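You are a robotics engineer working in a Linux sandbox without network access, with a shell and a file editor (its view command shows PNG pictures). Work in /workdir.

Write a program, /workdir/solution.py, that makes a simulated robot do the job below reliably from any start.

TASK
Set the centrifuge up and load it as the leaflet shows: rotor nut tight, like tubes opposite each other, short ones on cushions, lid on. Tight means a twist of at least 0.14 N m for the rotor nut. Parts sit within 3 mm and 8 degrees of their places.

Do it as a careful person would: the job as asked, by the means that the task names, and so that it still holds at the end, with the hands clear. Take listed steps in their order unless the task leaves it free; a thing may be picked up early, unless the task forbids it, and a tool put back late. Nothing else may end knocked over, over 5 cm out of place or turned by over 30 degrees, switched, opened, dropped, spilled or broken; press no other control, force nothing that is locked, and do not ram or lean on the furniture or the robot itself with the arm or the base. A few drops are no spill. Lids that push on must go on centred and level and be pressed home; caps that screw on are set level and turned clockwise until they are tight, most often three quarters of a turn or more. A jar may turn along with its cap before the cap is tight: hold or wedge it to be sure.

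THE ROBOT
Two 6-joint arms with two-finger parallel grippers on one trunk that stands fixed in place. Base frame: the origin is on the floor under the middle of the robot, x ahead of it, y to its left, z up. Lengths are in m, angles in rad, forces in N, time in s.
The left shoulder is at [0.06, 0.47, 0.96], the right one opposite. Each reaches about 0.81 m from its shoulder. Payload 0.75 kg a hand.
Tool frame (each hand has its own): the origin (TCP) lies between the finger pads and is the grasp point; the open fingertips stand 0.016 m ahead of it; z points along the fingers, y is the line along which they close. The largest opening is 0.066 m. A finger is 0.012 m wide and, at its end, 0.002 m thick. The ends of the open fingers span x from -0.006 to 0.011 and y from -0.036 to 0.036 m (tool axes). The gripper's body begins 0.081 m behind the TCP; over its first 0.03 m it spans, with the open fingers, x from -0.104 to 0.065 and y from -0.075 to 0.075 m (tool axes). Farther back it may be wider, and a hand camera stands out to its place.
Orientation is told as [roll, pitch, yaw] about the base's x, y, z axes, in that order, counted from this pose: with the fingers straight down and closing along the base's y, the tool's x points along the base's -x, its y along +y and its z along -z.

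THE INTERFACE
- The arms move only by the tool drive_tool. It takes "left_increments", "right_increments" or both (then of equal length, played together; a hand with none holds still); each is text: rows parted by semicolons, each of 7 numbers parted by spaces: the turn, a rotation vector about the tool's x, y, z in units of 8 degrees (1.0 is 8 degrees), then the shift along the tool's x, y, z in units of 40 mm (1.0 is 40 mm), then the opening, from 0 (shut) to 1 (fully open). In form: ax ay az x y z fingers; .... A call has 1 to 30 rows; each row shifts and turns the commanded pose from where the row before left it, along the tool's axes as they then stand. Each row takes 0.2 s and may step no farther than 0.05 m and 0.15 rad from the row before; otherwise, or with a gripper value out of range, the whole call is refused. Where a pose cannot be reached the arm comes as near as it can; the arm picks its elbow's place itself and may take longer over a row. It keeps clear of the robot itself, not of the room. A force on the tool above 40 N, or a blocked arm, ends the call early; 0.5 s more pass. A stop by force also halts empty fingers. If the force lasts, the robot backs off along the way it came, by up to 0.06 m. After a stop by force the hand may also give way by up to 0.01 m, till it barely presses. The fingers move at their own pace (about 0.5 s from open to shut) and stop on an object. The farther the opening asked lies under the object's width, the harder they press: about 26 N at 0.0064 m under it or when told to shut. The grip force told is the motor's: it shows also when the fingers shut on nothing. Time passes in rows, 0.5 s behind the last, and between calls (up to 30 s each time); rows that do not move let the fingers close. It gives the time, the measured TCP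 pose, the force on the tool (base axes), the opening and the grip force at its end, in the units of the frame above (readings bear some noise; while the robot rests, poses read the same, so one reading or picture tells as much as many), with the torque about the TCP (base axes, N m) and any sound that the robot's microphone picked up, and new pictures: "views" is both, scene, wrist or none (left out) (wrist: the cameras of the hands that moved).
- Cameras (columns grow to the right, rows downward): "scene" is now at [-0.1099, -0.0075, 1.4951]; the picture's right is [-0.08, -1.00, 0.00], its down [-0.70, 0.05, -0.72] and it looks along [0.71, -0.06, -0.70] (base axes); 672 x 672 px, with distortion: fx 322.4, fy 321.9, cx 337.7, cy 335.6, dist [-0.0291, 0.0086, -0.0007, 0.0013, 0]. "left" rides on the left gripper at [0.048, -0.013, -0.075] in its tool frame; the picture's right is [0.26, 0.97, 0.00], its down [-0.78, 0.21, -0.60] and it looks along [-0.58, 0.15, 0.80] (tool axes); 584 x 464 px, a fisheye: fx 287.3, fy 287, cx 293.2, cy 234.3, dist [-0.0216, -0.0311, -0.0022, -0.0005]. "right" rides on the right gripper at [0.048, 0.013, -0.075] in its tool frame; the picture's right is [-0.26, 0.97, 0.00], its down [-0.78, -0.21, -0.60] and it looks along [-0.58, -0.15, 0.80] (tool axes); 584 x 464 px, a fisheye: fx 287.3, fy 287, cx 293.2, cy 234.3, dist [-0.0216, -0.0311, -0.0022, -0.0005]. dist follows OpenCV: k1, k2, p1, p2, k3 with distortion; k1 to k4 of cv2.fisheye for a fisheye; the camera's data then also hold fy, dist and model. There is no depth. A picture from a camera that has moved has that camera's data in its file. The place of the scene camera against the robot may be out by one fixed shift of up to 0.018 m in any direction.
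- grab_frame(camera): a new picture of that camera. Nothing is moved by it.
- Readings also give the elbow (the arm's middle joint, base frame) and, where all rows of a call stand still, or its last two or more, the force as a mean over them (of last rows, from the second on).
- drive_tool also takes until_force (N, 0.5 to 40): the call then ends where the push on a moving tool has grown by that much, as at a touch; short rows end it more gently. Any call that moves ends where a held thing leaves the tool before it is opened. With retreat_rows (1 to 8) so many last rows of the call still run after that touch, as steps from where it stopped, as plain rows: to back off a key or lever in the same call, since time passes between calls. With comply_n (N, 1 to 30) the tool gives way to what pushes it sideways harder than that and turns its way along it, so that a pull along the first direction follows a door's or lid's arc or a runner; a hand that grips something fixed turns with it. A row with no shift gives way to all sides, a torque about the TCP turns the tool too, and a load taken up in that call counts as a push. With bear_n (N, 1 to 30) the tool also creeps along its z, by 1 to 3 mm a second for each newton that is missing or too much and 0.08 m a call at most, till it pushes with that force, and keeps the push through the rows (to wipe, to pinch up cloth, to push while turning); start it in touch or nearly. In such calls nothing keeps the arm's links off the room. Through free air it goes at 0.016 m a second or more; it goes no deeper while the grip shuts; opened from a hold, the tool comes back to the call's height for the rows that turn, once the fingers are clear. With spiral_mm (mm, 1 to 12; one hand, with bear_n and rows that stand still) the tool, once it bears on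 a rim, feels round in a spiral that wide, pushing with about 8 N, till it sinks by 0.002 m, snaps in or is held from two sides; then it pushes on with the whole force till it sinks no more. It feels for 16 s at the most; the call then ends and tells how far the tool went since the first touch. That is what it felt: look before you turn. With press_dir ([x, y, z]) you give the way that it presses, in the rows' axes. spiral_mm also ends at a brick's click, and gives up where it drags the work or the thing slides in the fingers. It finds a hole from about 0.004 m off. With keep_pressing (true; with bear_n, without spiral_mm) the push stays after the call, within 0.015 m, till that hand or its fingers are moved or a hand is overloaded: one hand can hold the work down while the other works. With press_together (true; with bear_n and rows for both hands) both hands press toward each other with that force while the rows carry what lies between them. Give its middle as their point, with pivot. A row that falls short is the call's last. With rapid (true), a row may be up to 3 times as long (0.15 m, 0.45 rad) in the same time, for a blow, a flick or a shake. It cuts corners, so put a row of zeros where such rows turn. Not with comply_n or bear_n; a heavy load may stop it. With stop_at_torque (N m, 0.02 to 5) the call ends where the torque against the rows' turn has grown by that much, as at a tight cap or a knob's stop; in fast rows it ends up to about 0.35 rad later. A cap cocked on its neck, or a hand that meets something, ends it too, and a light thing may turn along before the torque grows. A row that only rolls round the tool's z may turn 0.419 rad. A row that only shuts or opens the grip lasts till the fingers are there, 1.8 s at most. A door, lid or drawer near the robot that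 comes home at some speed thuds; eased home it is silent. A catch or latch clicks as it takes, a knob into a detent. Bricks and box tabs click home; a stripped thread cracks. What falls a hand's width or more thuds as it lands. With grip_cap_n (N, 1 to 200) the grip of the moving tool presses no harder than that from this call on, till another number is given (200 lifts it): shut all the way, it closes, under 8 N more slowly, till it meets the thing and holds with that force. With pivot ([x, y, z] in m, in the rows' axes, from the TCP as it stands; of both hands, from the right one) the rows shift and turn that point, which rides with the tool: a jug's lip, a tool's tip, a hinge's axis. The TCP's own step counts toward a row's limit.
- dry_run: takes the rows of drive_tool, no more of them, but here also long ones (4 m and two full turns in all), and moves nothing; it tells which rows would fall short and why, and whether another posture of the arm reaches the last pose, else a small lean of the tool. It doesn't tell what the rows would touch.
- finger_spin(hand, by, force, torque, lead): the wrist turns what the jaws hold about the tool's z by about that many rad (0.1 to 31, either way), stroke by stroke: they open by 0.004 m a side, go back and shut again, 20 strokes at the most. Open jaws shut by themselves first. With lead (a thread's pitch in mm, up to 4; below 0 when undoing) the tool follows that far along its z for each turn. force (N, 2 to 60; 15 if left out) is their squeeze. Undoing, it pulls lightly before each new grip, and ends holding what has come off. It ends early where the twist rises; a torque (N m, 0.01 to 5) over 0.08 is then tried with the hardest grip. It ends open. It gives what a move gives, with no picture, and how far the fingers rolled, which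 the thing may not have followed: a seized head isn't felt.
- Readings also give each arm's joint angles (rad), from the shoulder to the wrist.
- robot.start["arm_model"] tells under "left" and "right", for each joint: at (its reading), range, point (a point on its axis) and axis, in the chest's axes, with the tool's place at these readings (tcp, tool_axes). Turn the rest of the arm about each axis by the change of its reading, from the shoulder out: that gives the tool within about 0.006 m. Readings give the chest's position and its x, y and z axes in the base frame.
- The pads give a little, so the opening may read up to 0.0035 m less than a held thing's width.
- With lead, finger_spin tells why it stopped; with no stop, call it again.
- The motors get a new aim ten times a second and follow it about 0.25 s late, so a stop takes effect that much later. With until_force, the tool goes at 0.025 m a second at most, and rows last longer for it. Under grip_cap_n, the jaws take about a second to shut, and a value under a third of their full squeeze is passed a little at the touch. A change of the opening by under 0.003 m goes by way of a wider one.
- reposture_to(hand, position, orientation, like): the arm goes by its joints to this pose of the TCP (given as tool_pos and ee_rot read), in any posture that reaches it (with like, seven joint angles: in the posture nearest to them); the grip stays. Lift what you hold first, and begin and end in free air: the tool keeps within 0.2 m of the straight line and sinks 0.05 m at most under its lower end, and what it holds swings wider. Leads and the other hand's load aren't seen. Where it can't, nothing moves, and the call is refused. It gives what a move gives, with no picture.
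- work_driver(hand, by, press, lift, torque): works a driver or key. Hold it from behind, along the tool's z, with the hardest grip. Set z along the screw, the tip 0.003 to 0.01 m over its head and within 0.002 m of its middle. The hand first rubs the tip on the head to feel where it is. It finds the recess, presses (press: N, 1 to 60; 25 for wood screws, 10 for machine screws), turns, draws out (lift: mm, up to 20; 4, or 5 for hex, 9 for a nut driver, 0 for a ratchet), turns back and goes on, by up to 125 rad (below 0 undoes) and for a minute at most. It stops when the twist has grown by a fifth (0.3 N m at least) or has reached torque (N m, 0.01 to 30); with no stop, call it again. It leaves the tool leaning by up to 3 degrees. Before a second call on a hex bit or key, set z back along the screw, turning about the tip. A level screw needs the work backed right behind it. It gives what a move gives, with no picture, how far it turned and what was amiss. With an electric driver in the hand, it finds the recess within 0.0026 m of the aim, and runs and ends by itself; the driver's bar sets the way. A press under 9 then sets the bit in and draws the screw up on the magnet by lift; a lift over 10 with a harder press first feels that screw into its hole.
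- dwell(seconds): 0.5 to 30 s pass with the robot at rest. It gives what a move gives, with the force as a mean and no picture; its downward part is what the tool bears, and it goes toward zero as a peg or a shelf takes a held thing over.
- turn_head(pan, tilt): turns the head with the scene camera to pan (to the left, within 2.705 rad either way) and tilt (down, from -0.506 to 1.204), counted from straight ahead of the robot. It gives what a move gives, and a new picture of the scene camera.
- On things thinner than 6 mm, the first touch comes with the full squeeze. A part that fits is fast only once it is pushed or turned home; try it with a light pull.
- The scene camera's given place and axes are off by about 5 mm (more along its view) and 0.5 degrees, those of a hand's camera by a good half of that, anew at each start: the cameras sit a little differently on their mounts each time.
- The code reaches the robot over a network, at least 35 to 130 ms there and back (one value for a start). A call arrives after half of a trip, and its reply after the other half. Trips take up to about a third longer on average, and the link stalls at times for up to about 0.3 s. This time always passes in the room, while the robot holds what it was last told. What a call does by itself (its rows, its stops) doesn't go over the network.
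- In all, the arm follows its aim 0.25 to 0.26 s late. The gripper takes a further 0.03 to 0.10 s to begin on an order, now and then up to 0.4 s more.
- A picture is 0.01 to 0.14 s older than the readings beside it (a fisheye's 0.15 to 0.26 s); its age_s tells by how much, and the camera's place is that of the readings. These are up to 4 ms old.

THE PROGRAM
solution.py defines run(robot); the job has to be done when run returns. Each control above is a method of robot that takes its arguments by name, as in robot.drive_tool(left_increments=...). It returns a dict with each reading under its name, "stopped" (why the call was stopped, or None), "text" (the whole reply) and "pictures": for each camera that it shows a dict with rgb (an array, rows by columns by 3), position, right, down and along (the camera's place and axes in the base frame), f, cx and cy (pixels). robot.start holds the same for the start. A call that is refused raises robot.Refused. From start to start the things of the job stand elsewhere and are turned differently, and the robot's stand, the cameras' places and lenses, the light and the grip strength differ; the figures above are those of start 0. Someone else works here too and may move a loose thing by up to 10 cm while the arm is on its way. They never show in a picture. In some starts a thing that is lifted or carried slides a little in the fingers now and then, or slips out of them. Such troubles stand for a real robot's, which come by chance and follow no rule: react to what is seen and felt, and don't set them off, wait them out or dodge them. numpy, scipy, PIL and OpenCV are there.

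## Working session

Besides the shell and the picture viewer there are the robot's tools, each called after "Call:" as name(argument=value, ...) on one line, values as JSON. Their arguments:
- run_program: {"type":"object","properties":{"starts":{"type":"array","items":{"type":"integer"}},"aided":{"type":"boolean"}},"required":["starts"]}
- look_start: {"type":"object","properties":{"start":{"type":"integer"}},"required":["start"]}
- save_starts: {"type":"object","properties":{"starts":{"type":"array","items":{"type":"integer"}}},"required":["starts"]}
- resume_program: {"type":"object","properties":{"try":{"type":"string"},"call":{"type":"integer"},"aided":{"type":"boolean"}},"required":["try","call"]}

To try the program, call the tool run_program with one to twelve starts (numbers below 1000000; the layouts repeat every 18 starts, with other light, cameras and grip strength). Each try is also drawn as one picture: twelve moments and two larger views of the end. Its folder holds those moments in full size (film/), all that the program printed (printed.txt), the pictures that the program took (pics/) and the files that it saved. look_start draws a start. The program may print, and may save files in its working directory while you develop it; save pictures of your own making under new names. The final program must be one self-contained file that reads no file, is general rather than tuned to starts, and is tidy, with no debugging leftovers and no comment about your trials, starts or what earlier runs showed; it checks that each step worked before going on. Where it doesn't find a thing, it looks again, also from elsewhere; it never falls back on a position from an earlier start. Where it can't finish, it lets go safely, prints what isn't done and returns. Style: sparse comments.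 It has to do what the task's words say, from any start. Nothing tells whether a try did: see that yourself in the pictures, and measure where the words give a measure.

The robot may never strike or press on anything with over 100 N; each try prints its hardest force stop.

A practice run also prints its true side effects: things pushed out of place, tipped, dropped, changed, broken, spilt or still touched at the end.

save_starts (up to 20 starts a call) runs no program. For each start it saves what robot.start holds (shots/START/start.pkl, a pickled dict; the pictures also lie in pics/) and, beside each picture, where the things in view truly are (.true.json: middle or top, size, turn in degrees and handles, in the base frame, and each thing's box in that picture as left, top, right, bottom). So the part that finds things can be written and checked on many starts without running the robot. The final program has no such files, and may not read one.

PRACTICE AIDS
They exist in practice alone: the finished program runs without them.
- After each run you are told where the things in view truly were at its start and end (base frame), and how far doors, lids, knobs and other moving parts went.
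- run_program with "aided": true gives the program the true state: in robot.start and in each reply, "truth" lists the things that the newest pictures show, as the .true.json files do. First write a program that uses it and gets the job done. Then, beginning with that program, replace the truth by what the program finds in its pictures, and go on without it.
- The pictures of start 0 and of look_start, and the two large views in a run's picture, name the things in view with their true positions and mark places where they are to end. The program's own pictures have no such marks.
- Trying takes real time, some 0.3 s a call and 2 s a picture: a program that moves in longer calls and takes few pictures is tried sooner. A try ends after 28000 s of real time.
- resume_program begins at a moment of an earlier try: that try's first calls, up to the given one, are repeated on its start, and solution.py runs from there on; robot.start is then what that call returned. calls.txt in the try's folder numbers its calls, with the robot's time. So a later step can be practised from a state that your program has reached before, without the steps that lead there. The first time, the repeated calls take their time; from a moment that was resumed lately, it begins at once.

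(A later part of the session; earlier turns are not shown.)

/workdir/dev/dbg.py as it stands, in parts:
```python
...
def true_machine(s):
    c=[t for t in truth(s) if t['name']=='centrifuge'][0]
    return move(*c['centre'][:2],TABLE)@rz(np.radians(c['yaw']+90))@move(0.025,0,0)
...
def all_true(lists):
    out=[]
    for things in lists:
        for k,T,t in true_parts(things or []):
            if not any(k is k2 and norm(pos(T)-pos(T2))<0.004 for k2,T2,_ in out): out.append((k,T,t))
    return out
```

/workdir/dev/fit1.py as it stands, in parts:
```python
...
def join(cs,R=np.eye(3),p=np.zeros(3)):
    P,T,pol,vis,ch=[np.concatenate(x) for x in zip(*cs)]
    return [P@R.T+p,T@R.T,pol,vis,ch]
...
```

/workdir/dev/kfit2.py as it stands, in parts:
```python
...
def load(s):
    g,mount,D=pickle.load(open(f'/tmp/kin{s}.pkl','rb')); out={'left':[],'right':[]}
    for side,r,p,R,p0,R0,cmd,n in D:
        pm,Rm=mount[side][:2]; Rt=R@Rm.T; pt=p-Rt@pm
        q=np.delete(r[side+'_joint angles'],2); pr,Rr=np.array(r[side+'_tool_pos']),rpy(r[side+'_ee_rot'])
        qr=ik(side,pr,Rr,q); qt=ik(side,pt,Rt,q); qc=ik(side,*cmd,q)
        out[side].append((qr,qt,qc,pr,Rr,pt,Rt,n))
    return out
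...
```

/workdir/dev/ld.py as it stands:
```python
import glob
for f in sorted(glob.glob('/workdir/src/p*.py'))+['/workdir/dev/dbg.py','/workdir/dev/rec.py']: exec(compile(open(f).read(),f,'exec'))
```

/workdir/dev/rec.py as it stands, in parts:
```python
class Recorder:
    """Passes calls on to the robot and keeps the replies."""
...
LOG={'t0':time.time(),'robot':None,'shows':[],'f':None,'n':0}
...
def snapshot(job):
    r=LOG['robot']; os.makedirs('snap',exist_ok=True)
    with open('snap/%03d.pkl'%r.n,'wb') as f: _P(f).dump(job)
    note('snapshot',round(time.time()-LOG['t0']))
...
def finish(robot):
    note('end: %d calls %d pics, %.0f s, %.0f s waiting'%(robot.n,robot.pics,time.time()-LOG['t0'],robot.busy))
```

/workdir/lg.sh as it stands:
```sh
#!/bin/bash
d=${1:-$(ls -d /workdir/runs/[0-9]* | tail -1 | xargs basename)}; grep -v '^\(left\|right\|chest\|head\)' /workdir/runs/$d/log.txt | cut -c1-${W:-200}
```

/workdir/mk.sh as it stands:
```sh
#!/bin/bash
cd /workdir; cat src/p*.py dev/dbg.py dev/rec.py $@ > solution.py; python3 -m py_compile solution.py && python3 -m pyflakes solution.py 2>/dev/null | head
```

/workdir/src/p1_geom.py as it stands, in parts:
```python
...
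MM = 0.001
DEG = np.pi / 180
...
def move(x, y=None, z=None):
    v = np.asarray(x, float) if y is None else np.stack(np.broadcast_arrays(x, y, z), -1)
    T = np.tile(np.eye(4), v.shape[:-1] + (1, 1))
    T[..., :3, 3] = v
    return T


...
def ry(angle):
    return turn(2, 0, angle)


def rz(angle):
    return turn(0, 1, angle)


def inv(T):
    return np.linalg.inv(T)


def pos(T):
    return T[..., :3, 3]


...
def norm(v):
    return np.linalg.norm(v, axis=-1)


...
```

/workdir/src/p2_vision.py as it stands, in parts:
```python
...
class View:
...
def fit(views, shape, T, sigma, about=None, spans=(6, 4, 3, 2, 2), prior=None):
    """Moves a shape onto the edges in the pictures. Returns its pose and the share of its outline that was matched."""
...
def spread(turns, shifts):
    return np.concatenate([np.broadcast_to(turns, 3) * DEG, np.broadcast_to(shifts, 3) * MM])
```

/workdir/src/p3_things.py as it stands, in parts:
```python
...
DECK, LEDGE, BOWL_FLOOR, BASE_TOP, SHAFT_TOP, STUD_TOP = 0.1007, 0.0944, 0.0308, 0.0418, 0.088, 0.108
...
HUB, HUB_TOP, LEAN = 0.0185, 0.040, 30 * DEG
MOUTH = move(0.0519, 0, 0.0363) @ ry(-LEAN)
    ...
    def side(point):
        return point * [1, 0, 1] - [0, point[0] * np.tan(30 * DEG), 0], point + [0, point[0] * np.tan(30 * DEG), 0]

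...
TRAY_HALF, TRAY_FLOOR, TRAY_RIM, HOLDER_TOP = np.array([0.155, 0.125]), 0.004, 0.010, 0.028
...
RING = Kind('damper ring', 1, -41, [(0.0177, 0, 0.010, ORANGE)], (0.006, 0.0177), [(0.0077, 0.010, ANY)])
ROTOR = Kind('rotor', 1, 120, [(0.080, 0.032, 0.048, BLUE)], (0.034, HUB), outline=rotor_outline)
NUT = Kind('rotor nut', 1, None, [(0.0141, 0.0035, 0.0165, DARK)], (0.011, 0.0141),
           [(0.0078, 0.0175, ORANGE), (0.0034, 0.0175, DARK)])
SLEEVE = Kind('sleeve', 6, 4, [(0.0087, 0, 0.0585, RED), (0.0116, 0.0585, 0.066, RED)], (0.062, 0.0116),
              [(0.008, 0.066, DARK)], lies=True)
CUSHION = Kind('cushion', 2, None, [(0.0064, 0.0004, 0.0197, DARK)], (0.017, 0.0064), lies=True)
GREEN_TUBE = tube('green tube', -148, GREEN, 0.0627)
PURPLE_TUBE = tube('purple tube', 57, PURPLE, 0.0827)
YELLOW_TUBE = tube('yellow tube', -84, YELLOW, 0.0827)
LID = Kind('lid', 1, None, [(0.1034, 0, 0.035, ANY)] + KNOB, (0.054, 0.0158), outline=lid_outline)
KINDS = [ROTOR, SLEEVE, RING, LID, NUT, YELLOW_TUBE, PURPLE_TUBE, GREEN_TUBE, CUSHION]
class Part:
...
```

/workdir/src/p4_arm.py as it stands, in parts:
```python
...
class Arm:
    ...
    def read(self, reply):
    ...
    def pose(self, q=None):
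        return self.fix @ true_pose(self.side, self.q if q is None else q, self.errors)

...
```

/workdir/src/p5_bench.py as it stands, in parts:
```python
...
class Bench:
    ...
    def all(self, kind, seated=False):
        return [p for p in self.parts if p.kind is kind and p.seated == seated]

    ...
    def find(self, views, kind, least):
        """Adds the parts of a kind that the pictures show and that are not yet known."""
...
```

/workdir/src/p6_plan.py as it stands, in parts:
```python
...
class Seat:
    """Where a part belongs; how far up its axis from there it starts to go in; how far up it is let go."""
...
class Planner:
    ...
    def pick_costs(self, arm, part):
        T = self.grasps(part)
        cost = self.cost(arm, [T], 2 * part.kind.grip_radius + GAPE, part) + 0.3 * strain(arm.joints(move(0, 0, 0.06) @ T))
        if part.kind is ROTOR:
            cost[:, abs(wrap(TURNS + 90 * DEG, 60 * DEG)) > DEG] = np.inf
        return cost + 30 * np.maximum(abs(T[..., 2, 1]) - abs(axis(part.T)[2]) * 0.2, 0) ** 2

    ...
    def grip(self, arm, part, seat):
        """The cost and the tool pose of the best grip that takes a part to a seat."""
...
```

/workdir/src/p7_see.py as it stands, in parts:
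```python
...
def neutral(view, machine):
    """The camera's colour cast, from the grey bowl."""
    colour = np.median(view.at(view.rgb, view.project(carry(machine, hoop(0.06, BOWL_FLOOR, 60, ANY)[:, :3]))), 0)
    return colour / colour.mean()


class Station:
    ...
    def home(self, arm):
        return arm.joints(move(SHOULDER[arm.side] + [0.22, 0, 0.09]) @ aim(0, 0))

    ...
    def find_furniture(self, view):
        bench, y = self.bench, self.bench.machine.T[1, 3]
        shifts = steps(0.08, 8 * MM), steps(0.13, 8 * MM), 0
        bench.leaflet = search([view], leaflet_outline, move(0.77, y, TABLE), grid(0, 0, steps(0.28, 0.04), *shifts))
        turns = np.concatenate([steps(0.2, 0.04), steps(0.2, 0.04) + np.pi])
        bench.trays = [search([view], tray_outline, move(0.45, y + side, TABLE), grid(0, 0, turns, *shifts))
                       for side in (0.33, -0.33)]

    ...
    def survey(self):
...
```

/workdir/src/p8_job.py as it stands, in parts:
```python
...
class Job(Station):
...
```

```bash
cd /workdir; ./lg.sh | grep -v "anchor\|settle\|lower"; cat $(ls -d runs/0* | tail -1)/printed.txt | tail
```

```text
132 options [(np.float64(0.7), 'l'), (np.float64(inf), 'r')]
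134 pick rotor nut left 0.9 far 1.00 [  0.   -0.4  -0.1 616.8 224.8 741. ] grip [  21.6 -163.7   -2.8    6.5    0.    22.1] [ 0.48  0.73  1.02 -0.14  1.15  0.49]
137   near 0.87 [0.6 0.3 0.1] [ -0.4  -1.2  -0.2 617.4 225.1 741.1]
142   shut 27.1 [  21.5 -163.9   -3.6    8.5    0.5   21.7]
143 place 0.1 [ 0.88  0.79  0.96 -0.02  1.12  0.04]
149   held 0.66 [ 0.5  0.7 -0.1 -0.5  0.4  0. ] to seat [-1.   0.  90.2  0.7  0.4 28.2]
159   held 0.68 [ 0.4  1.7 -0.1 -0.2  0.   0.3] to seat [-0.3 -0.3 90.2  0.4  0.4  6.9]
163   after 0.76 [ 0.8 -0.3 90.   0.4  0.3  7.3]
163 snapshot 58
173 turned [  1.    1.6 105.3] yaw 82.0 [-5.2  5.9  1.7] [ 0.12 -0.18  0.1 ] 26.3
178 turned [  1.    0.5 104.9] yaw 82.0 [-4.8  3.5  1. ] [-0.03 -0.13  0.09] 27.0
183 turned [  1.    0.2 105.2] yaw 82.2 [-5.9  5.2  0. ] [-0.21 -0.28  0.07] 26.8
188 turned [  1.1   0.6 105.5] yaw 81.9 [-4.6  3.3  1.1] [ 0.07 -0.23  0.06] 26.4
189 [('rotor', [0.443, 0.01, 0.815], 147.0), ('rotor nut', [0.443, 0.01, 0.846], 152.0)]
194 turned [  1.    0.2 105.7] yaw 81.9 [-6.3  5.9  0.3] [-0.13 -0.32  0.07] 27.0
199 turned [  1.1   0.1 105.4] yaw 81.9 [-7.4  7.7  0.1] [-0.16 -0.29  0.1 ] 26.6
204 turned [  1.    0.1 105.5] yaw 81.9 [-4.8  4.7  1. ] [ 0.09 -0.18  0.09] 26.8
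209 turned [  1.   -0.  105.4] yaw 82.1 [-6.3  4.6 -0.3] [ 0.01 -0.22  0.06] 26.8
210 [('rotor', [0.443, 0.01, 0.815], 147.0), ('rotor nut', [0.443, 0.01, 0.845], 112.0)]
215 turned [  1.1  -0.1 105.1] yaw 81.9 [-3.   2.7  2.6] [ 0.04  0.07 -0.01] 26.8
220 turned [  0.9  -0.3 105.7] yaw 81.2 [-7.3  5.9  1.5] [-0.04 -0.57  0.06] 26.4
225 turned [  0.8  -0.8 105.1] yaw 81.9 [-6.4  5.9  0.6] [ 0.05 -0.24  0.07] 26.9
230 turned [  0.9  -0.4 104.9] yaw 82.1 [-5.5  6.2  0.3] [-0.2  -0.23  0.05] 26.6
231 [('rotor', [0.443, 0.01, 0.815], 147.0), ('rotor nut', [0.443, 0.01, 0.844], 70.0)]
236 turned [  0.9  -0.9 104.7] yaw 81.3 [-6.4  4.7  0.6] [ 0.   -0.29  0.05] 26.4
241 turned [  1.   -0.9 104.4] yaw 82.0 [-6.3  4.2  0.3] [-0.01 -0.24  0.05] 27.0
246 turned [  0.9  -0.8 105.6] yaw 82.2 [-3.7  2.8  0.1] [0.15 0.15 0.06] 26.5
251 turned [  1.   -0.4 104.8] yaw 81.7 [-5.   5.8  1.9] [ 0.1  -0.35  0.07] 26.4
252 [('rotor', [0.443, 0.01, 0.815], 147.0), ('rotor nut', [0.443, 0.01, 0.843], 30.0)]
257 turned [  0.9  -0.9 105. ] yaw 82.1 [-7.9  7.   1.4] [-0.19 -0.09  0.09] 27.2
263 turned [  1.4   0.3 104.4] yaw 81.9 [-7.4  7.5  2.6] [-0.04 -0.08  0.08] 26.5
269 turned [  1.1  -0.1 105.1] yaw 81.6 [-8.8  7.9  3.1] [ 0.09 -0.38  0.08] 26.4
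274 turned [  1.   -0.5 104.1] yaw 81.5 [-8.7  6.4  0.5] [-0.08 -0.36  0.08] 26.9
275 [('rotor', [0.443, 0.01, 0.815], 147.0), ('rotor nut', [0.443, 0.01, 0.842], -10.0)]
280 turned [  1.   -1.5 104.5] yaw 81.4 [-8.1  7.5  1.4] [-0.09 -0.37  0.06] 26.3
286 turned [  0.8  -3.5 104.3] yaw 83.4 [-6.6  2.4 -0.2] [-0.11 -0.25  0.59] 26.4
291 turned [ -0.3  -8.1 104.4] yaw 81.9 [-2.3 -4.  -0.4] [-0.12 -0.15  0.2 ] 25.9
297 turned [ -0.6 -10.2 104.8] yaw 82.0 [  3.7 -10.4   0.3] [-0.05  0.03  0.16] 24.8
298 [('rotor', [0.443, 0.011, 0.815], 147.0), ('rotor nut', [0.443, 0.01, 0.841], -170.0)]
304 turned [ -0.5  -9.8 104.5] yaw 82.2 [ 1.4 -8.1 -1.3] [-0.19 -0.17  0.29] 25.0
310 turned [ -0.5  -9.7 105.2] yaw 83.0 [-1.2 -6.   0. ] [-0.11 -0.13  0.39] 24.8
316 turned [ -0.7  -9.7 104.8] yaw 82.3 [-1.5 -5.6 -0.3] [-0.2  -0.2   0.31] 24.9
322 turned [ -0.9  -9.9 105.1] yaw 82.2 [-2.6 -5.8  0. ] [-0.19 -0.12  0.32] 24.9
323 [('rotor', [0.443, 0.011, 0.815], 147.0), ('rotor nut', [0.443, 0.011, 0.841], -170.0)]
329 turned [ -0.8 -10.1 105.3] yaw 81.8 [-2.1 -6.3 -0.3] [-0.21 -0.21  0.32] 24.7
335 turned [ -0.7 -10.3 105.5] yaw 82.0 [  5.  -10.8   2. ] [0.02 0.14 0.13] 24.8
341 turned [ -0.6  -9.5 104.6] yaw 82.9 [-1.3 -6.4 -0.3] [-0.14 -0.08  0.41] 25.3
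347 turned [ -0.8 -10.3 104.6] yaw 82.1 [-1.5 -4.6  0.7] [-0.21 -0.25  0.22] 24.6
348 [('rotor', [0.443, 0.011, 0.815], 147.0), ('rotor nut', [0.443, 0.011, 0.841], -170.0)]
354 turned [ -0.7 -10.1 104.8] yaw 82.5 [ 1.1 -8.5  0.5] [-0.1  -0.05  0.23] 24.2
360 turned [ -0.8  -9.5 104.5] yaw 82.5 [-1.1 -5.1  0. ] [-0.19 -0.18  0.27] 24.8
366 turned [ -0.9 -10.  104.8] yaw 82.7 [-1.4 -7.  -0.3] [-0.22 -0.22  0.32] 24.6
372 turned [ -0.8 -10.1 104.9] yaw 82.8 [-2.1 -6.9 -1.2] [-0.22 -0.04  0.29] 24.6
373 [('rotor', [0.443, 0.011, 0.815], 147.0), ('rotor nut', [0.443, 0.011, 0.841], -170.0)]
376 open [  2.3  -1.5 104.6] yaw -178.3 [-3.7  5.3  0.3] [-0.1  -0.02 -0.06] 43.5
378 nut 0.9425287356321839 [ -0.3  -0.5 -60.   -0.1  -0.5  93. ]
378 snapshot 1170
378 end: 378 calls 19 pics, 1170 s, 1161 s waiting
```

```bash
cd /workdir; sed -n '174,190p;300,312p' runs/020_start7/calls.txt; ls -la --time-style=full-iso runs/010_start*/calls.pkl runs/010_start*/solution.py runs/010_start*/film.png; ls -la --time-style=full-iso runs/020_start7/pics/*.png | awk '{print $7,$9}' | tail -14; nproc; uptime
```

```text
174 320.5 s drive_tool
175 325.3 s drive_tool
176 326.6 s drive_tool
177 335.8 s drive_tool
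178 336.9 s drive_tool
179 338.7 s drive_tool
180 343.6 s drive_tool
181 345.3 s drive_tool
182 353.1 s drive_tool
183 354.0 s drive_tool
184 356.1 s drive_tool
185 360.9 s drive_tool
186 362.6 s drive_tool
187 370.4 s drive_tool
188 371.3 s drive_tool
189 371.4 s grab_frame
190 373.4 s drive_tool
300 724.2 s drive_tool
301 725.0 s drive_tool
302 726.2 s drive_tool
303 733.6 s drive_tool
304 734.6 s drive_tool
305 736.6 s drive_tool
306 741.4 s drive_tool
307 742.3 s drive_tool
308 743.5 s drive_tool
309 750.0 s drive_tool
310 751.0 s drive_tool
311 752.2 s drive_tool
312 757.1 s drive_tool
-rw-r--r-- 1 agent agent 14716104 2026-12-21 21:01:14.492228304 +0000 runs/010_start2/calls.pkl
-rw-r--r-- 1 agent agent   925243 1970-01-01 00:00:00.000000000 +0000 runs/010_start2/film.png
-rw-r--r-- 1 agent agent    69998 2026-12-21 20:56:51.306719571 +0000 runs/010_start2/solution.py
-rw-r--r-- 1 agent agent 17525557 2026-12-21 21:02:20.832231085 +0000 runs/010_start7/calls.pkl
-rw-r--r-- 1 agent agent   904986 1970-01-01 00:00:00.000000000 +0000 runs/010_start7/film.png
-rw-r--r-- 1 agent agent    69998 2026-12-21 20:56:49.574600922 +0000 runs/010_start7/solution.py
00:00:00.000000000 runs/020_start7/pics/191_right.png
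00:00:00.000000000 runs/020_start7/pics/195_left.png
00:00:00.000000000 runs/020_start7/pics/196_right.png
00:00:00.000000000 runs/020_start7/pics/200_left.png
00:00:00.000000000 runs/020_start7/pics/225_right.png
00:00:00.000000000 runs/020_start7/pics/249_right.png
00:00:00.000000000 runs/020_start7/pics/273_right.png
00:00:00.000000000 runs/020_start7/pics/296_right.png
00:00:00.000000000 runs/020_start7/pics/321_right.png
00:00:00.000000000 runs/020_start7/pics/346_right.png
00:00:00.000000000 runs/020_start7/pics/373_right.png
00:00:00.000000000 runs/020_start7/pics/399_right.png
00:00:00.000000000 runs/020_start7/pics/426_right.png
00:00:00.000000000 runs/020_start7/pics/431_left.png
2
 22:27:12 up  3:18,  0 users,  load average: 0.00, 0.00, 0.00
```

```bash
cd /workdir; ls shots | tr '\n' ' '; ls shots/3/pics; python3 - <<'EOF'
import json
t=json.load(open('/workdir/shots/14/pics/000_scene.true.json'))['things']
for x in t: print({k:v for k,v in x.items() if k not in ('box',)})
EOF
cat dev/j9.py dev/jl.py
```

```text
0 1 10 11 12 13 14 15 16 17 2 3 4 5 6 7 8 9 000_left.json
000_left.png
000_left.true.json
000_right.json
000_right.png
000_right.true.json
000_scene.json
000_scene.png
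000_scene.true.json
{'name': 'centrifuge', 'centre': [0.422, -0.034, 0.794], 'size': [0.24, 0.29, 0.108], 'yaw': -85.0, 'tilt': 0, 'foot_top_z': [0.74, 0.848]}
{'name': 'damper ring', 'centre': [0.487, 0.43, 0.745], 'size': [0.036, 0.036, 0.01], 'yaw': 27.0, 'tilt': 0, 'foot_top_z': [0.74, 0.75]}
{'name': 'rotor', 'centre': [0.425, 0.279, 0.767], 'size': [0.152, 0.171, 0.046], 'yaw': -88.0, 'tilt': 0, 'foot_top_z': [0.744, 0.79]}
{'name': 'tube sleeve', 'centre': [0.645, 0.221, 0.773], 'size': [0.024, 0.022, 0.066], 'yaw': 41.0, 'tilt': 0, 'foot_top_z': [0.74, 0.806]}
{'name': 'yellow-capped tube', 'centre': [0.563, -0.255, 0.785], 'size': [0.016, 0.016, 0.083], 'yaw': -90.0, 'tilt': 0, 'foot_top_z': [0.744, 0.827]}
{'name': 'tube sleeve', 'centre': [0.301, 0.253, 0.777], 'size': [0.024, 0.022, 0.066], 'yaw': 20.0, 'tilt': 0, 'foot_top_z': [0.744, 0.81]}
{'name': 'purple-capped tube', 'centre': [0.563, -0.375, 0.785], 'size': [0.016, 0.016, 0.083], 'yaw': -90.0, 'tilt': 0, 'foot_top_z': [0.744, 0.827]}
{'name': 'tube sleeve', 'centre': [0.319, 0.383, 0.773], 'size': [0.024, 0.022, 0.066], 'yaw': -16.0, 'tilt': 0, 'foot_top_z': [0.74, 0.806]}
{'name': 'tube cushion', 'centre': [0.6, 0.314, 0.746], 'size': [0.013, 0.013, 0.02], 'yaw': 94.0, 'tilt': 90, 'foot_top_z': [0.739, 0.754]}
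{'name': 'short green-capped tube', 'centre': [0.671, -0.165, 0.771], 'size': [0.016, 0.016, 0.063], 'yaw': 49.0, 'tilt': 0, 'foot_top_z': [0.74, 0.803]}
{'name': 'tube sleeve', 'centre': [0.617, 0.381, 0.773], 'size': [0.024, 0.022, 0.066], 'yaw': -167.0, 'tilt': 0, 'foot_top_z': [0.74, 0.806]}
{'name': 'yellow-capped tube', 'centre': [0.563, -0.335, 0.785], 'size': [0.016, 0.016, 0.083], 'yaw': -90.0, 'tilt': 0, 'foot_top_z': [0.744, 0.827]}
{'name': 'tube sleeve', 'centre': [0.312, 0.154, 0.777], 'size': [0.024, 0.022, 0.066], 'yaw': -104.0, 'tilt': 0, 'foot_top_z': [0.744, 0.81]}
{'name': 'purple-capped tube', 'centre': [0.563, -0.295, 0.785], 'size': [0.016, 0.016, 0.083], 'yaw': -90.0, 'tilt': 0, 'foot_top_z': [0.744, 0.827]}
{'name': 'tube sleeve', 'centre': [0.654, 0.161, 0.773], 'size': [0.024, 0.022, 0.066], 'yaw': 112.0, 'tilt': 0, 'foot_top_z': [0.74, 0.806]}
{'name': 'tube cushion', 'centre': [0.274, 0.349, 0.754], 'size': [0.013, 0.013, 0.02], 'yaw': 69.0, 'tilt': 0, 'foot_top_z': [0.744, 0.764]}
exec(open('/workdir/dev/ld.py').read())
f=sorted(glob.glob('/workdir/runs/0*'))[-1]
out=pickle.load(open(f+'/out.pkl','rb')); R=records(f)
Q=np.array([np.delete(r[2]['left_joint angles'],2) for r in R])/DEG
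for n,(ig,ip,r) in enumerate(out):
    if (ig,ip) in ((1,1),(1,2),(3,1),(3,2)):
        q=Q[3+18*n:3+18*n+16]; lag=r[:,15:21]; print(ig,ip,q[0].round(0))
        for k in range(1,16): print('  e',r[k,3:6].round(1),'do',(q[k]+lag[k]-q[k-1]-lag[k-1])[:5].round(2),'dq',(q[k]-q[k-1])[:5].round(1),'lag',lag[k,:5].round(2))
exec(open('/workdir/dev/ld.py').read())
def jlog(folder,side):
    R=records(folder); out=[]
    def q_of(r):
        T=move(r[side+'_tool_pos']); T[:3,:3]=Rotation.from_euler('xyz',r[side+'_ee_rot']).as_matrix(); return inverse(side,T@ry(np.pi))
    C=forward(side,q_of(R[0][2]))
    for i,(n,kw,r) in enumerate(R):
        if n=='drive_tool' and side+'_increments' in kw:
            rows=[np.array(x.split(),float) for x in kw[side+'_increments'].split(';')]
            for x in rows: C=C@twist(x[:6]*np.repeat([8*DEG,0.04],3))
            if r['stopped']: C=forward(side,q_of(r))
            out.append((i,len(rows),inverse(side,C),q_of(r),r))
        elif n=='grab_frame' and kw['camera']==side and out: pass
    return out
if __name__=='__main__':
    L=jlog(glob.glob('/workdir/runs/'+sys.argv[1]+'*')[0],sys.argv[2]); a,b=int(sys.argv[3]),int(sys.argv[4])
    for p,c in zip(L,L[1:]):
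        if a<=c[0]<=b: print('%3d r%2d'%c[:2],'do',((c[2]-p[2])/DEG).round(2),'dq',((c[3]-p[3])/DEG).round(2),'lag',((c[2]-c[3])/DEG).round(2))
```

```bash
cd /workdir; cat > dev/lay.py <<'EOF'
class Fake:
    def __init__(s,n): s.start=pickle.load(open(f'/workdir/shots/{n}/start.pkl','rb'))
def layout(n):
    job=Job(Fake(n)); b=job.bench; b.machine.T=true_machine(n)
    view=View(job.robot.start['pictures']['scene']); view=View(job.robot.start['pictures']['scene'],neutral(view,b.machine.T))
    T,m=fit([view],machine_outline,b.machine.T,spread([0,0,5],[20,20,0]),spans=(10,6,4,3,2,2)); view.T=b.machine.T@inv(T)@view.T
    job.find_furniture(view)
    b.trays=[fit([view],tray_outline,t,spread([0,0,3],[10,10,0]),spans=(4,3,2))[0] for t in b.trays]
    lists=[json.load(open(f))['things'] for f in glob.glob(f'/workdir/shots/{n}/pics/*.true.json')]
    for k,T,t in all_true(lists):
        if t['tilt']>45: T=move(t['centre'])@rz(np.radians(t['yaw']))@ry(np.pi/2)@move(0,0,-k.length/2)
        if k is ROTOR: T=T@rz(90*DEG)
        b.parts.append(Part(k,T))
    for k in KINDS:
        if len(b.all(k))<k.count: b.find([view],k,0.2)
    for a in job.arms: a.q=job.home(a)
    return job
EOF
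cat > dev/l10.py <<'EOF'
exec(open('/workdir/dev/ld.py').read()); exec(open('/workdir/dev/lay.py').read())
for n in map(int,sys.argv[1:]):
    t0=time.time(); job=layout(n); b=job.bench; M=b.machine
    out=['L%d'%n+' missing '+str([(k.name,k.count-len(b.all(k))) for k in KINDS if len(b.all(k))!=k.count])]
    def do(seat):
        parts=b.all(seat.kind)
        if not parts: out.append(seat.kind.name[:4]+':-'); p=Part(seat.kind,seat.pose()); p.seated=True; b.parts.append(p); return p
        o=[(job.planner.grip(a,p,seat)[0],a.side[0],p) for p in parts for a in job.arms]
        c,s,p=min(o,key=lambda x:x[0])
        txt='%s:%s%.1f'%(seat.kind.name[:4],s,c)
        if c>6: txt+='[pick %s place %s]'%([['%.0f'%job.planner.pick_costs(a,q).min() for a in job.arms] for q in parts],['%.0f'%seat.costs[a.side].min() for a in job.arms])
        out.append(txt.replace("'",''))
        p.T,p.seated=seat.pose(),True
        return p
    do(Seat(RING,M,move(0,0,BASE_TOP),(STUD_TOP-BASE_TOP,),0.002))
    R=do(Seat(ROTOR,M,move(0,0,BASE_TOP+0.01)@rz(30*DEG),(STUD_TOP-BASE_TOP-0.01,),0.002))
    do(Seat(NUT,R,move(0,0,HUB_TOP),(0.016,),0.007))
    S=[do(Seat(SLEEVE,R,rz(k*60*DEG)@MOUTH@move(0,0,-0.0585),(0.0585,),0.008)) for k in range(6)]
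    for k in (0,3):
        p=do(Seat(CUSHION,S[k],move(0,0,0.002),(0.064,),0.054))
    for k,kind in enumerate([GREEN_TUBE,YELLOW_TUBE,PURPLE_TUBE]*2):
        do(Seat(kind,S[k],move(0,0,0.085-kind.length),(kind.length-0.019,),0.008))
    do(Seat(LID,M,move(0,0,LEDGE),(DECK-LEDGE,),0.0))
    print(' '.join(out),'%.0fs'%(time.time()-t0),flush=True)
EOF
(python3 dev/l10.py 0 1 2 3 4 5 6 7 8 > /tmp/a.txt 2>&1 &); python3 dev/l10.py 9 10 11 12 13 14 15 16 17 > /tmp/b.txt 2>&1; sleep 15; cat /tmp/a.txt /tmp/b.txt
```

```text
L0 missing [('lid', -1), ('rotor nut', 1)] damp:l5.5 roto:l1.1 roto:- slee:l0.9 slee:l0.5 slee:l3.8 slee:l1.0 slee:l1.7 slee:l2.7 cush:l7.2[pick [[0, inf], [0, inf]] place [4, 4]] cush:l5.7 gree:r0.9 yell:r0.7 purp:r0.3 gree:r1.0 yell:r0.4 purp:r0.4 lid:r0.2 46s
L1 missing [('lid', -1)] damp:r17.6[pick [[10, inf]] place [64, 17]] roto:r15.2[pick [[0, inf]] place [91, 14]] roto:r63.1[pick [[0, inf]] place [115, 61]] slee:r7.2[pick [[0, inf], [0, inf], [0, inf], [0, inf], [0, 0], [58, 27]] place [42, 6]] slee:r40.9[pick [[0, inf], [0, inf], [0, inf], [0, inf], [58, 27]] place [101, 40]] slee:r75.2[pick [[0, inf], [0, inf], [0, inf], [58, 27]] place [128, 73]] slee:r98.9[pick [[0, inf], [0, inf], [58, 27]] place [154, 96]] slee:r13.6[pick [[0, inf], [58, 27]] place [109, 12]] slee:r29.5[pick [[58, 27]] place [77, 1]] cush:r14.4[pick [[0, inf], [0, 0]] place [31, 7]] cush:r85.5[pick [[0, inf]] place [148, 83]] gree:r7.3[pick [[inf, 0], [inf, 0]] place [49, 6]] yell:r80.0[pick [[inf, 0], [inf, 0]] place [158, 78]] purp:r185.4[pick [[inf, 0], [inf, 0]] place [185, 183]] gree:r173.1[pick [[inf, 0]] place [213, 173]] yell:r11.5[pick [[inf, 0]] place [119, 8]] purp:r0.9 lid:r68.4[pick [[inf, 0], [0, 0]] place [89, 68]] 56s
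L2 missing [('rotor nut', 1)] damp:l1.3 roto:l0.3 roto:- slee:l0.3 slee:l0.5 slee:l0.7 slee:l0.4 slee:l0.3 slee:l38.3[pick [[35, inf]] place [0, 0]] cush:l1.5 cush:l3.1 gree:r0.9 yell:r0.5 purp:r0.8 gree:r2.3 yell:r1.7 purp:r0.8 lid:r0.8 46s
L3 missing [('lid', -3), ('rotor nut', 1), ('green tube', 1)] damp:r16.3[pick [[16, inf]] place [72, 16]] roto:l109.3[pick [[34, inf]] place [106, 5]] roto:- slee:r2.2 slee:r17.4[pick [[0, inf], [0, inf], [3, 49], [1, 32], [0, inf]] place [120, 16]] slee:r190.7[pick [[0, inf], [3, 49], [1, 32], [0, inf]] place [198, 190]] slee:r180.6[pick [[3, 49], [1, 32], [0, inf]] place [275, 180]] slee:r37.3[pick [[1, 32], [0, inf]] place [92, 0]] slee:l82.7[pick [[0, inf]] place [81, 0]] cush:l28.0[pick [[322, 338], [231, inf]] place [26, 1]] cush:r217.1[pick [[231, inf]] place [322, 216]] gree:r0.9 yell:r43.6[pick [[inf, 0], [inf, 0]] place [194, 42]] purp:r319.9[pick [[inf, 0], [inf, 0]] place [394, 320]] gree:- yell:r2.5 purp:r0.3 lid:r0.1 58s
L4 missing [('lid', -1)] damp:l17.4[pick [[0, inf]] place [16, 68]] roto:l64.3[pick [[0, inf]] place [63, 95]] roto:l117.4[pick [[1, inf]] place [117, 174]] slee:l0.3 slee:l13.2[pick [[0, inf], [1, inf], [0, inf], [inf, 14], [0, inf]] place [11, 56]] slee:l206.9[pick [[1, inf], [0, inf], [inf, 14], [0, inf]] place [205, 265]] slee:r180.9[pick [[0, inf], [inf, 14], [0, inf]] place [179, 179]] slee:l18.5[pick [[inf, 14], [0, inf]] place [17, 132]] slee:l0.5 cush:l1.9 cush:l195.9[pick [[0, inf]] place [195, 201]] gree:r2.0 yell:r45.8[pick [[inf, 0], [inf, 0]] place [53, 46]] purp:l338.2[pick [[inf, 0], [inf, 0]] place [338, 399]] gree:l319.2[pick [[inf, 0]] place [319, 342]] yell:l52.3[pick [[inf, 0]] place [51, 179]] purp:r4.4 lid:l0.2 47s
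L5 missing [('lid', -1), ('rotor nut', 1)] damp:r344.9[pick [[0, inf]] place [344, 344]] roto:l0.8 roto:- slee:l0.8 slee:l1.4 slee:l1.5 slee:l4.7 slee:l0.6 slee:r13.8[pick [[inf, 13]] place [0, 0]] cush:l6.6[pick [[0, inf], [0, inf]] place [5, 1]] cush:l7.1[pick [[0, inf]] place [4, 4]] gree:r0.4 yell:r0.2 purp:r0.3 gree:r1.1 yell:r0.6 purp:r0.3 lid:r0.2 57s
L6 missing [('lid', -1), ('rotor nut', 1)] damp:l1.4 roto:l0.2 roto:- slee:l0.3 slee:l0.4 slee:l0.5 slee:l0.3 slee:l0.2 slee:l0.7 cush:l1.4 cush:l341.8[pick [[340, inf]] place [1, 4]] gree:r0.3 yell:r0.4 purp:r0.7 gree:r1.8 yell:r1.7 purp:r0.7 lid:l0.2 62s
L7 missing [('lid', -1), ('rotor nut', 1)] damp:l355.6[pick [[0, inf]] place [354, 356]] roto:l0.5 roto:- slee:l0.4 slee:l0.7 slee:l1.0 slee:l7.8[pick [[0, inf], [17, inf], [0, inf]] place [6, 0]] slee:l0.3 slee:l19.4[pick [[17, inf]] place [0, 0]] cush:l3.7 cush:l5.8 gree:r0.7 yell:r0.3 purp:r0.4 gree:r2.8 yell:r1.2 purp:r0.4 lid:r0.3 59s
L8 missing [('lid', -2), ('rotor nut', 1), ('cushion', 1)] damp:r345.9[pick [[0, inf]] place [357, 346]] roto:l0.4 roto:- slee:l0.5 slee:l1.0 slee:l1.2 slee:l1.1 slee:l0.3 slee:l0.3 cush:l4.6 cush:- gree:r0.2 yell:r0.2 purp:r0.4 gree:r0.9 yell:r0.9 purp:r0.3 lid:r0.3 56s
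L9 missing [('rotor nut', 1), ('green tube', 1)] damp:l20.8[pick [[inf, 68]] place [19, 0]] roto:l1.8 roto:- slee:r0.6 slee:r0.7 slee:l2.4 slee:l2.3 slee:r5.3 slee:l29.5[pick [[0, inf]] place [29, 0]] cush:l10.5[pick [[0, inf], [0, 5]] place [7, 1]] cush:l10.9[pick [[0, inf]] place [7, 1]] gree:r0.7 yell:r0.2 purp:r0.2 gree:- yell:r0.2 purp:r0.2 lid:r0.1 54s
L10 missing [('lid', -1), ('rotor nut', 1)] damp:l3.1 roto:l0.8 roto:- slee:l0.8 slee:l1.4 slee:l1.5 slee:l0.8 slee:r3.8 slee:l8.8[pick [[0, inf]] place [0, 0]] cush:l6.2[pick [[1, inf], [0, inf]] place [6, 1]] cush:l8.9[pick [[1, inf]] place [4, 4]] gree:r0.3 yell:r0.2 purp:r0.3 gree:r19.1[pick [[inf, 4]] place [0, 0]] yell:r0.6 purp:r0.3 lid:r0.2 52s
L11 missing [('lid', -2), ('rotor nut', 1)] damp:l57.7[pick [[0, inf]] place [58, 69]] roto:r88.1[pick [[0, inf]] place [94, 85]] roto:- slee:l0.7 slee:l14.3[pick [[0, inf], [0, inf], [0, inf], [0, inf], [inf, 4]] place [12, 75]] slee:l185.3[pick [[0, inf], [0, inf], [0, inf], [inf, 4]] place [185, 264]] slee:r185.0[pick [[0, inf], [0, inf], [inf, 4]] place [181, 181]] slee:l74.2[pick [[0, inf], [inf, 4]] place [73, 113]] slee:r13.4[pick [[inf, 4]] place [0, 11]] cush:l2.6 cush:r198.0[pick [[0, inf]] place [196, 196]] gree:r4.7 yell:l53.5[pick [[inf, 0], [inf, 0]] place [50, 60]] purp:l344.6[pick [[inf, 0], [inf, 0]] place [344, 395]] gree:l257.7[pick [[39, inf]] place [256, 324]] yell:l126.1[pick [[inf, 0]] place [125, 196]] purp:r11.7[pick [[inf, 0]] place [0, 1]] lid:l0.2 55s
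L12 missing [('lid', -1)] damp:r31.7[pick [[0, inf]] place [71, 30]] roto:r86.4[pick [[0, inf]] place [94, 86]] roto:r114.1[pick [[1, inf]] place [166, 114]] slee:l2.8 slee:r39.1[pick [[0, inf], [0, inf], [40, 49], [0, inf], [0, inf]] place [132, 38]] slee:l189.4[pick [[0, inf], [40, 49], [0, inf], [0, inf]] place [187, 187]] slee:r188.2[pick [[40, 49], [0, inf], [0, inf]] place [265, 188]] slee:l46.0[pick [[0, inf], [0, inf]] place [46, 5]] slee:l11.8[pick [[0, inf]] place [3, 0]] cush:l25.6[pick [[10, inf], [5, inf]] place [6, 2]] cush:r218.0[pick [[10, inf]] place [264, 218]] gree:r0.4 yell:r86.1[pick [[inf, 0], [inf, 0]] place [189, 86]] purp:r329.9[pick [[inf, 0], [inf, 0]] place [351, 330]] gree:r355.8[pick [[inf, 0]] place [387, 355]] yell:l26.6[pick [[inf, 0]] place [27, 36]] purp:r0.3 lid:r0.2 52s
L13 missing [('lid', -1)] damp:r336.0[pick [[0, inf]] place [371, 336]] roto:l2.2 roto:l1.8 slee:l0.9 slee:l1.6 slee:l1.7 slee:l18.1[pick [[1, inf], [0, inf], [inf, 54]] place [17, 0]] slee:l1.4 slee:r55.9[pick [[inf, 54]] place [0, 0]] cush:l7.5[pick [[0, inf], [1, inf]] place [6, 1]] cush:l10.3[pick [[1, inf]] place [8, 4]] gree:r0.2 yell:r0.2 purp:r0.4 gree:r0.8 yell:r0.7 purp:r0.3 lid:r0.2 54s
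L14 missing [('rotor nut', 1), ('green tube', 1)] damp:l2.2 roto:l0.7 roto:- slee:l0.7 slee:l1.2 slee:r1.2 slee:l0.8 slee:l0.4 slee:l0.4 cush:l5.8 cush:l7.2[pick [[0, inf]] place [4, 4]] gree:r1.3 yell:r0.2 purp:r0.4 gree:- yell:r0.6 purp:r0.3 lid:r0.2 54s
L15 missing [('damper ring', 1), ('lid', -1)] damp:- roto:l90.0[pick [[0, inf]] place [87, 88]] roto:r113.6[pick [[0, inf]] place [135, 114]] slee:l2.7 slee:r45.7[pick [[0, inf], [0, inf], [0, inf], [2, inf], [0, inf]] place [111, 45]] slee:l191.6[pick [[0, inf], [0, inf], [2, inf], [0, inf]] place [187, 199]] slee:r198.2[pick [[0, inf], [2, inf], [0, inf]] place [237, 198]] slee:l36.1[pick [[2, inf], [0, inf]] place [36, 3]] slee:l2.3 cush:l10.6[pick [[0, inf], [0, 28]] place [6, 2]] cush:r196.9[pick [[0, inf]] place [260, 196]] gree:r0.5 yell:r66.6[pick [[inf, 0], [inf, 0]] place [151, 66]] purp:r305.2[pick [[inf, 0], [inf, 0]] place [342, 305]] gree:r327.8[pick [[inf, 2]] place [357, 327]] yell:l16.3[pick [[inf, 0]] place [16, 25]] purp:r0.7 lid:r0.3 56s
L16 missing [('damper ring', 1), ('rotor nut', 1)] damp:- roto:l0.5 roto:- slee:l0.6 slee:l1.0 slee:l1.2 slee:l0.6 slee:l0.3 slee:l0.3 cush:l4.6 cush:l5.7 gree:r0.5 yell:r0.2 purp:r0.4 gree:r41.2[pick [[inf, 40]] place [0, 0]] yell:r0.8 purp:r0.3 lid:r0.2 55s
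L17 missing [('lid', -1), ('rotor nut', 1)] damp:l27.4[pick [[0, inf]] place [27, 65]] roto:l58.0[pick [[0, inf]] place [56, 94]] roto:- slee:l0.4 slee:l3.5 slee:l157.8[pick [[0, inf], [0, inf], [0, inf], [inf, 18]] place [158, 173]] slee:l159.6[pick [[0, inf], [0, inf], [inf, 18]] place [157, 195]] slee:l92.0[pick [[0, inf], [inf, 18]] place [90, 121]] slee:r37.3[pick [[inf, 18]] place [0, 1]] cush:l2.5 cush:l174.0[pick [[0, inf]] place [172, 205]] gree:l0.8 yell:l32.1[pick [[inf, 0], [inf, 0]] place [29, 50]] purp:l250.6[pick [[inf, 0], [inf, 0]] place [249, 285]] gree:l269.9[pick [[inf, 0]] place [269, 290]] yell:l188.5[pick [[inf, 0]] place [188, 213]] purp:r4.6 lid:l0.2 51s
```

```bash
cd /workdir; python3 - <<'EOF'
p='dev/lay.py'; s=open(p).read()
s=s.replace("""    for k in KINDS:
        if len(b.all(k))<k.count: b.find([view],k,0.2)
""","""    if not b.all(LID):
        tray=max(b.trays,key=lambda t:norm(pos(t)-pos(b.all(ROTOR)[0].T))); b.parts.append(Part(LID,tray@move(-0.02,0,TRAY_FLOOR)))
    for k in (RING,NUT,GREEN_TUBE,CUSHION):
        if len(b.all(k))<k.count:
            f=b.find([view],k,0.15)
            for p in f[k.count-len(b.all(k))+len(f):]: b.parts.remove(p)
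""")
open(p,'w').write(s)
p='dev/l10.py'; s=open(p).read()
s=s.replace("""        if c>6: txt+='[pick %s place %s]'%([['%.0f'%job.planner.pick_costs(a,q).min() for a in job.arms] for q in parts],['%.0f'%seat.costs[a.side].min() for a in job.arms])
        out.append""","""        if c>6: txt+='[%s pick %s place %s]'%((pos(inv(M.T)@p.T)/MM).round()[:2],['%.0f'%job.planner.pick_costs(a,p).min() for a in job.arms],['%.0f'%seat.costs[a.side].min() for a in job.arms])
        if c>4: out.append""")
open(p,'w').write(s)
EOF
(python3 dev/l10.py 0 1 2 3 4 5 6 7 8 > /tmp/a.txt 2>&1 &); python3 dev/l10.py 9 10 11 12 13 14 15 16 17 > /tmp/b.txt 2>&1; sleep 25; cat /tmp/a.txt /tmp/b.txt
```

```text
L0 missing [] damp:l5.5 cush:l7.2[[  79. -450.] pick [0, inf] place [4, 4]] cush:l5.7 43s
L1 missing [] damp:l21.5[[205. 181.] pick [10, inf] place [20, 0]] slee:r27.3[[172.  91.] pick [58, 27] place [32, 0]] slee:l36.4[[239. 259.] pick [0, inf] place [36, 0]] cush:l11.3[[-164.  391.] pick [0, inf] place [7, 2]] 52s
L2 missing [('rotor nut', 1)] roto:- slee:l38.3[[188. -13.] pick [35, inf] place [0, 0]] 48s
L3 missing [('green tube', 1)] damp:l22.5[[193. 208.] pick [16, inf] place [21, 0]] slee:l32.3[[181. 131.] pick [3, 49] place [32, 0]] slee:l36.4[[203. 273.] pick [0, inf] place [36, 0]] cush:r4.4 cush:l10.9[[ 22. 453.] pick [0, inf] place [7, 3]] gree:- 50s
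L4 missing [] slee:r15.4[[206. -97.] pick [inf, 14] place [0, 0]] cush:l4.7 50s
L5 missing [('rotor nut', 1)] roto:- slee:r13.8[[173. -25.] pick [inf, 13] place [0, 0]] cush:l6.6[[ 84. 218.] pick [0, inf] place [5, 1]] cush:l7.1[[125. 435.] pick [0, inf] place [4, 4]] 52s
L6 missing [] 60s
L7 missing [('rotor nut', 1)] roto:- slee:l19.4[[172.  41.] pick [17, inf] place [0, 0]] cush:l4.5 51s
L8 missing [('cushion', 1)] cush:l4.6 cush:- 54s
L9 missing [('rotor nut', 1), ('green tube', 1)] damp:l20.8[[203.  97.] pick [inf, 68] place [19, 0]] roto:- slee:r5.3 slee:l29.5[[213. 197.] pick [0, inf] place [29, 0]] cush:l10.5[[ 14. 195.] pick [0, 5] place [7, 1]] cush:l10.9[[ 53. 469.] pick [0, inf] place [7, 1]] gree:- 52s
L10 missing [] slee:l8.8[[206. 171.] pick [0, inf] place [0, 0]] cush:l6.2[[178. 463.] pick [0, inf] place [6, 1]] cush:l8.9[[123. 262.] pick [1, inf] place [4, 4]] gree:r19.1[[ 156. -356.] pick [inf, 4] place [0, 0]] 58s
L11 missing [('rotor nut', 1)] roto:- slee:r6.4[[ 193. -104.] pick [inf, 4] place [0, 0]] gree:l39.8[[181.  19.] pick [39, inf] place [0, 0]] 53s
L12 missing [] slee:l4.7 slee:r50.1[[183.  52.] pick [40, 49] place [0, 0]] cush:l11.7[[ 78. 276.] pick [5, inf] place [6, 1]] cush:l33.9[[ 79. 208.] pick [10, inf] place [4, 4]] 51s
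L13 missing [] damp:l4.3 slee:l6.6[[191. 127.] pick [1, inf] place [1, 0]] slee:r55.9[[191.  43.] pick [inf, 54] place [0, 0]] cush:l7.5[[-32. 471.] pick [0, inf] place [6, 1]] cush:l10.3[[148. 151.] pick [1, inf] place [4, 4]] 49s
L14 missing [('rotor nut', 1), ('green tube', 1)] roto:- cush:l5.8 cush:l7.2[[182. 321.] pick [0, inf] place [4, 4]] gree:- 54s
L15 missing [('damper ring', 1)] damp:- slee:l17.6[[167. 111.] pick [2, inf] place [0, 0]] cush:l5.6 cush:l7.0[[-149.  188.] pick [0, 28] place [4, 4]] 52s
L16 missing [('damper ring', 1), ('rotor nut', 1)] damp:- roto:- cush:l4.6 cush:l5.7 gree:r41.2[[205.   6.] pick [inf, 40] place [0, 0]] 50s
L17 missing [('rotor nut', 1)] roto:- slee:r20.0[[223. -58.] pick [inf, 18] place [0, 0]] 47s
```

```bash
cd /workdir; cat > dev/x8.py <<'EOF'
def run(robot):
    robot = Recorder(robot); LOG['robot']=robot; job = Job(robot)
    try:
        job.survey(); snapshot(job)
    finally: finish(robot)
EOF
./mk.sh dev/x8.py
```

```text
(no output)
```

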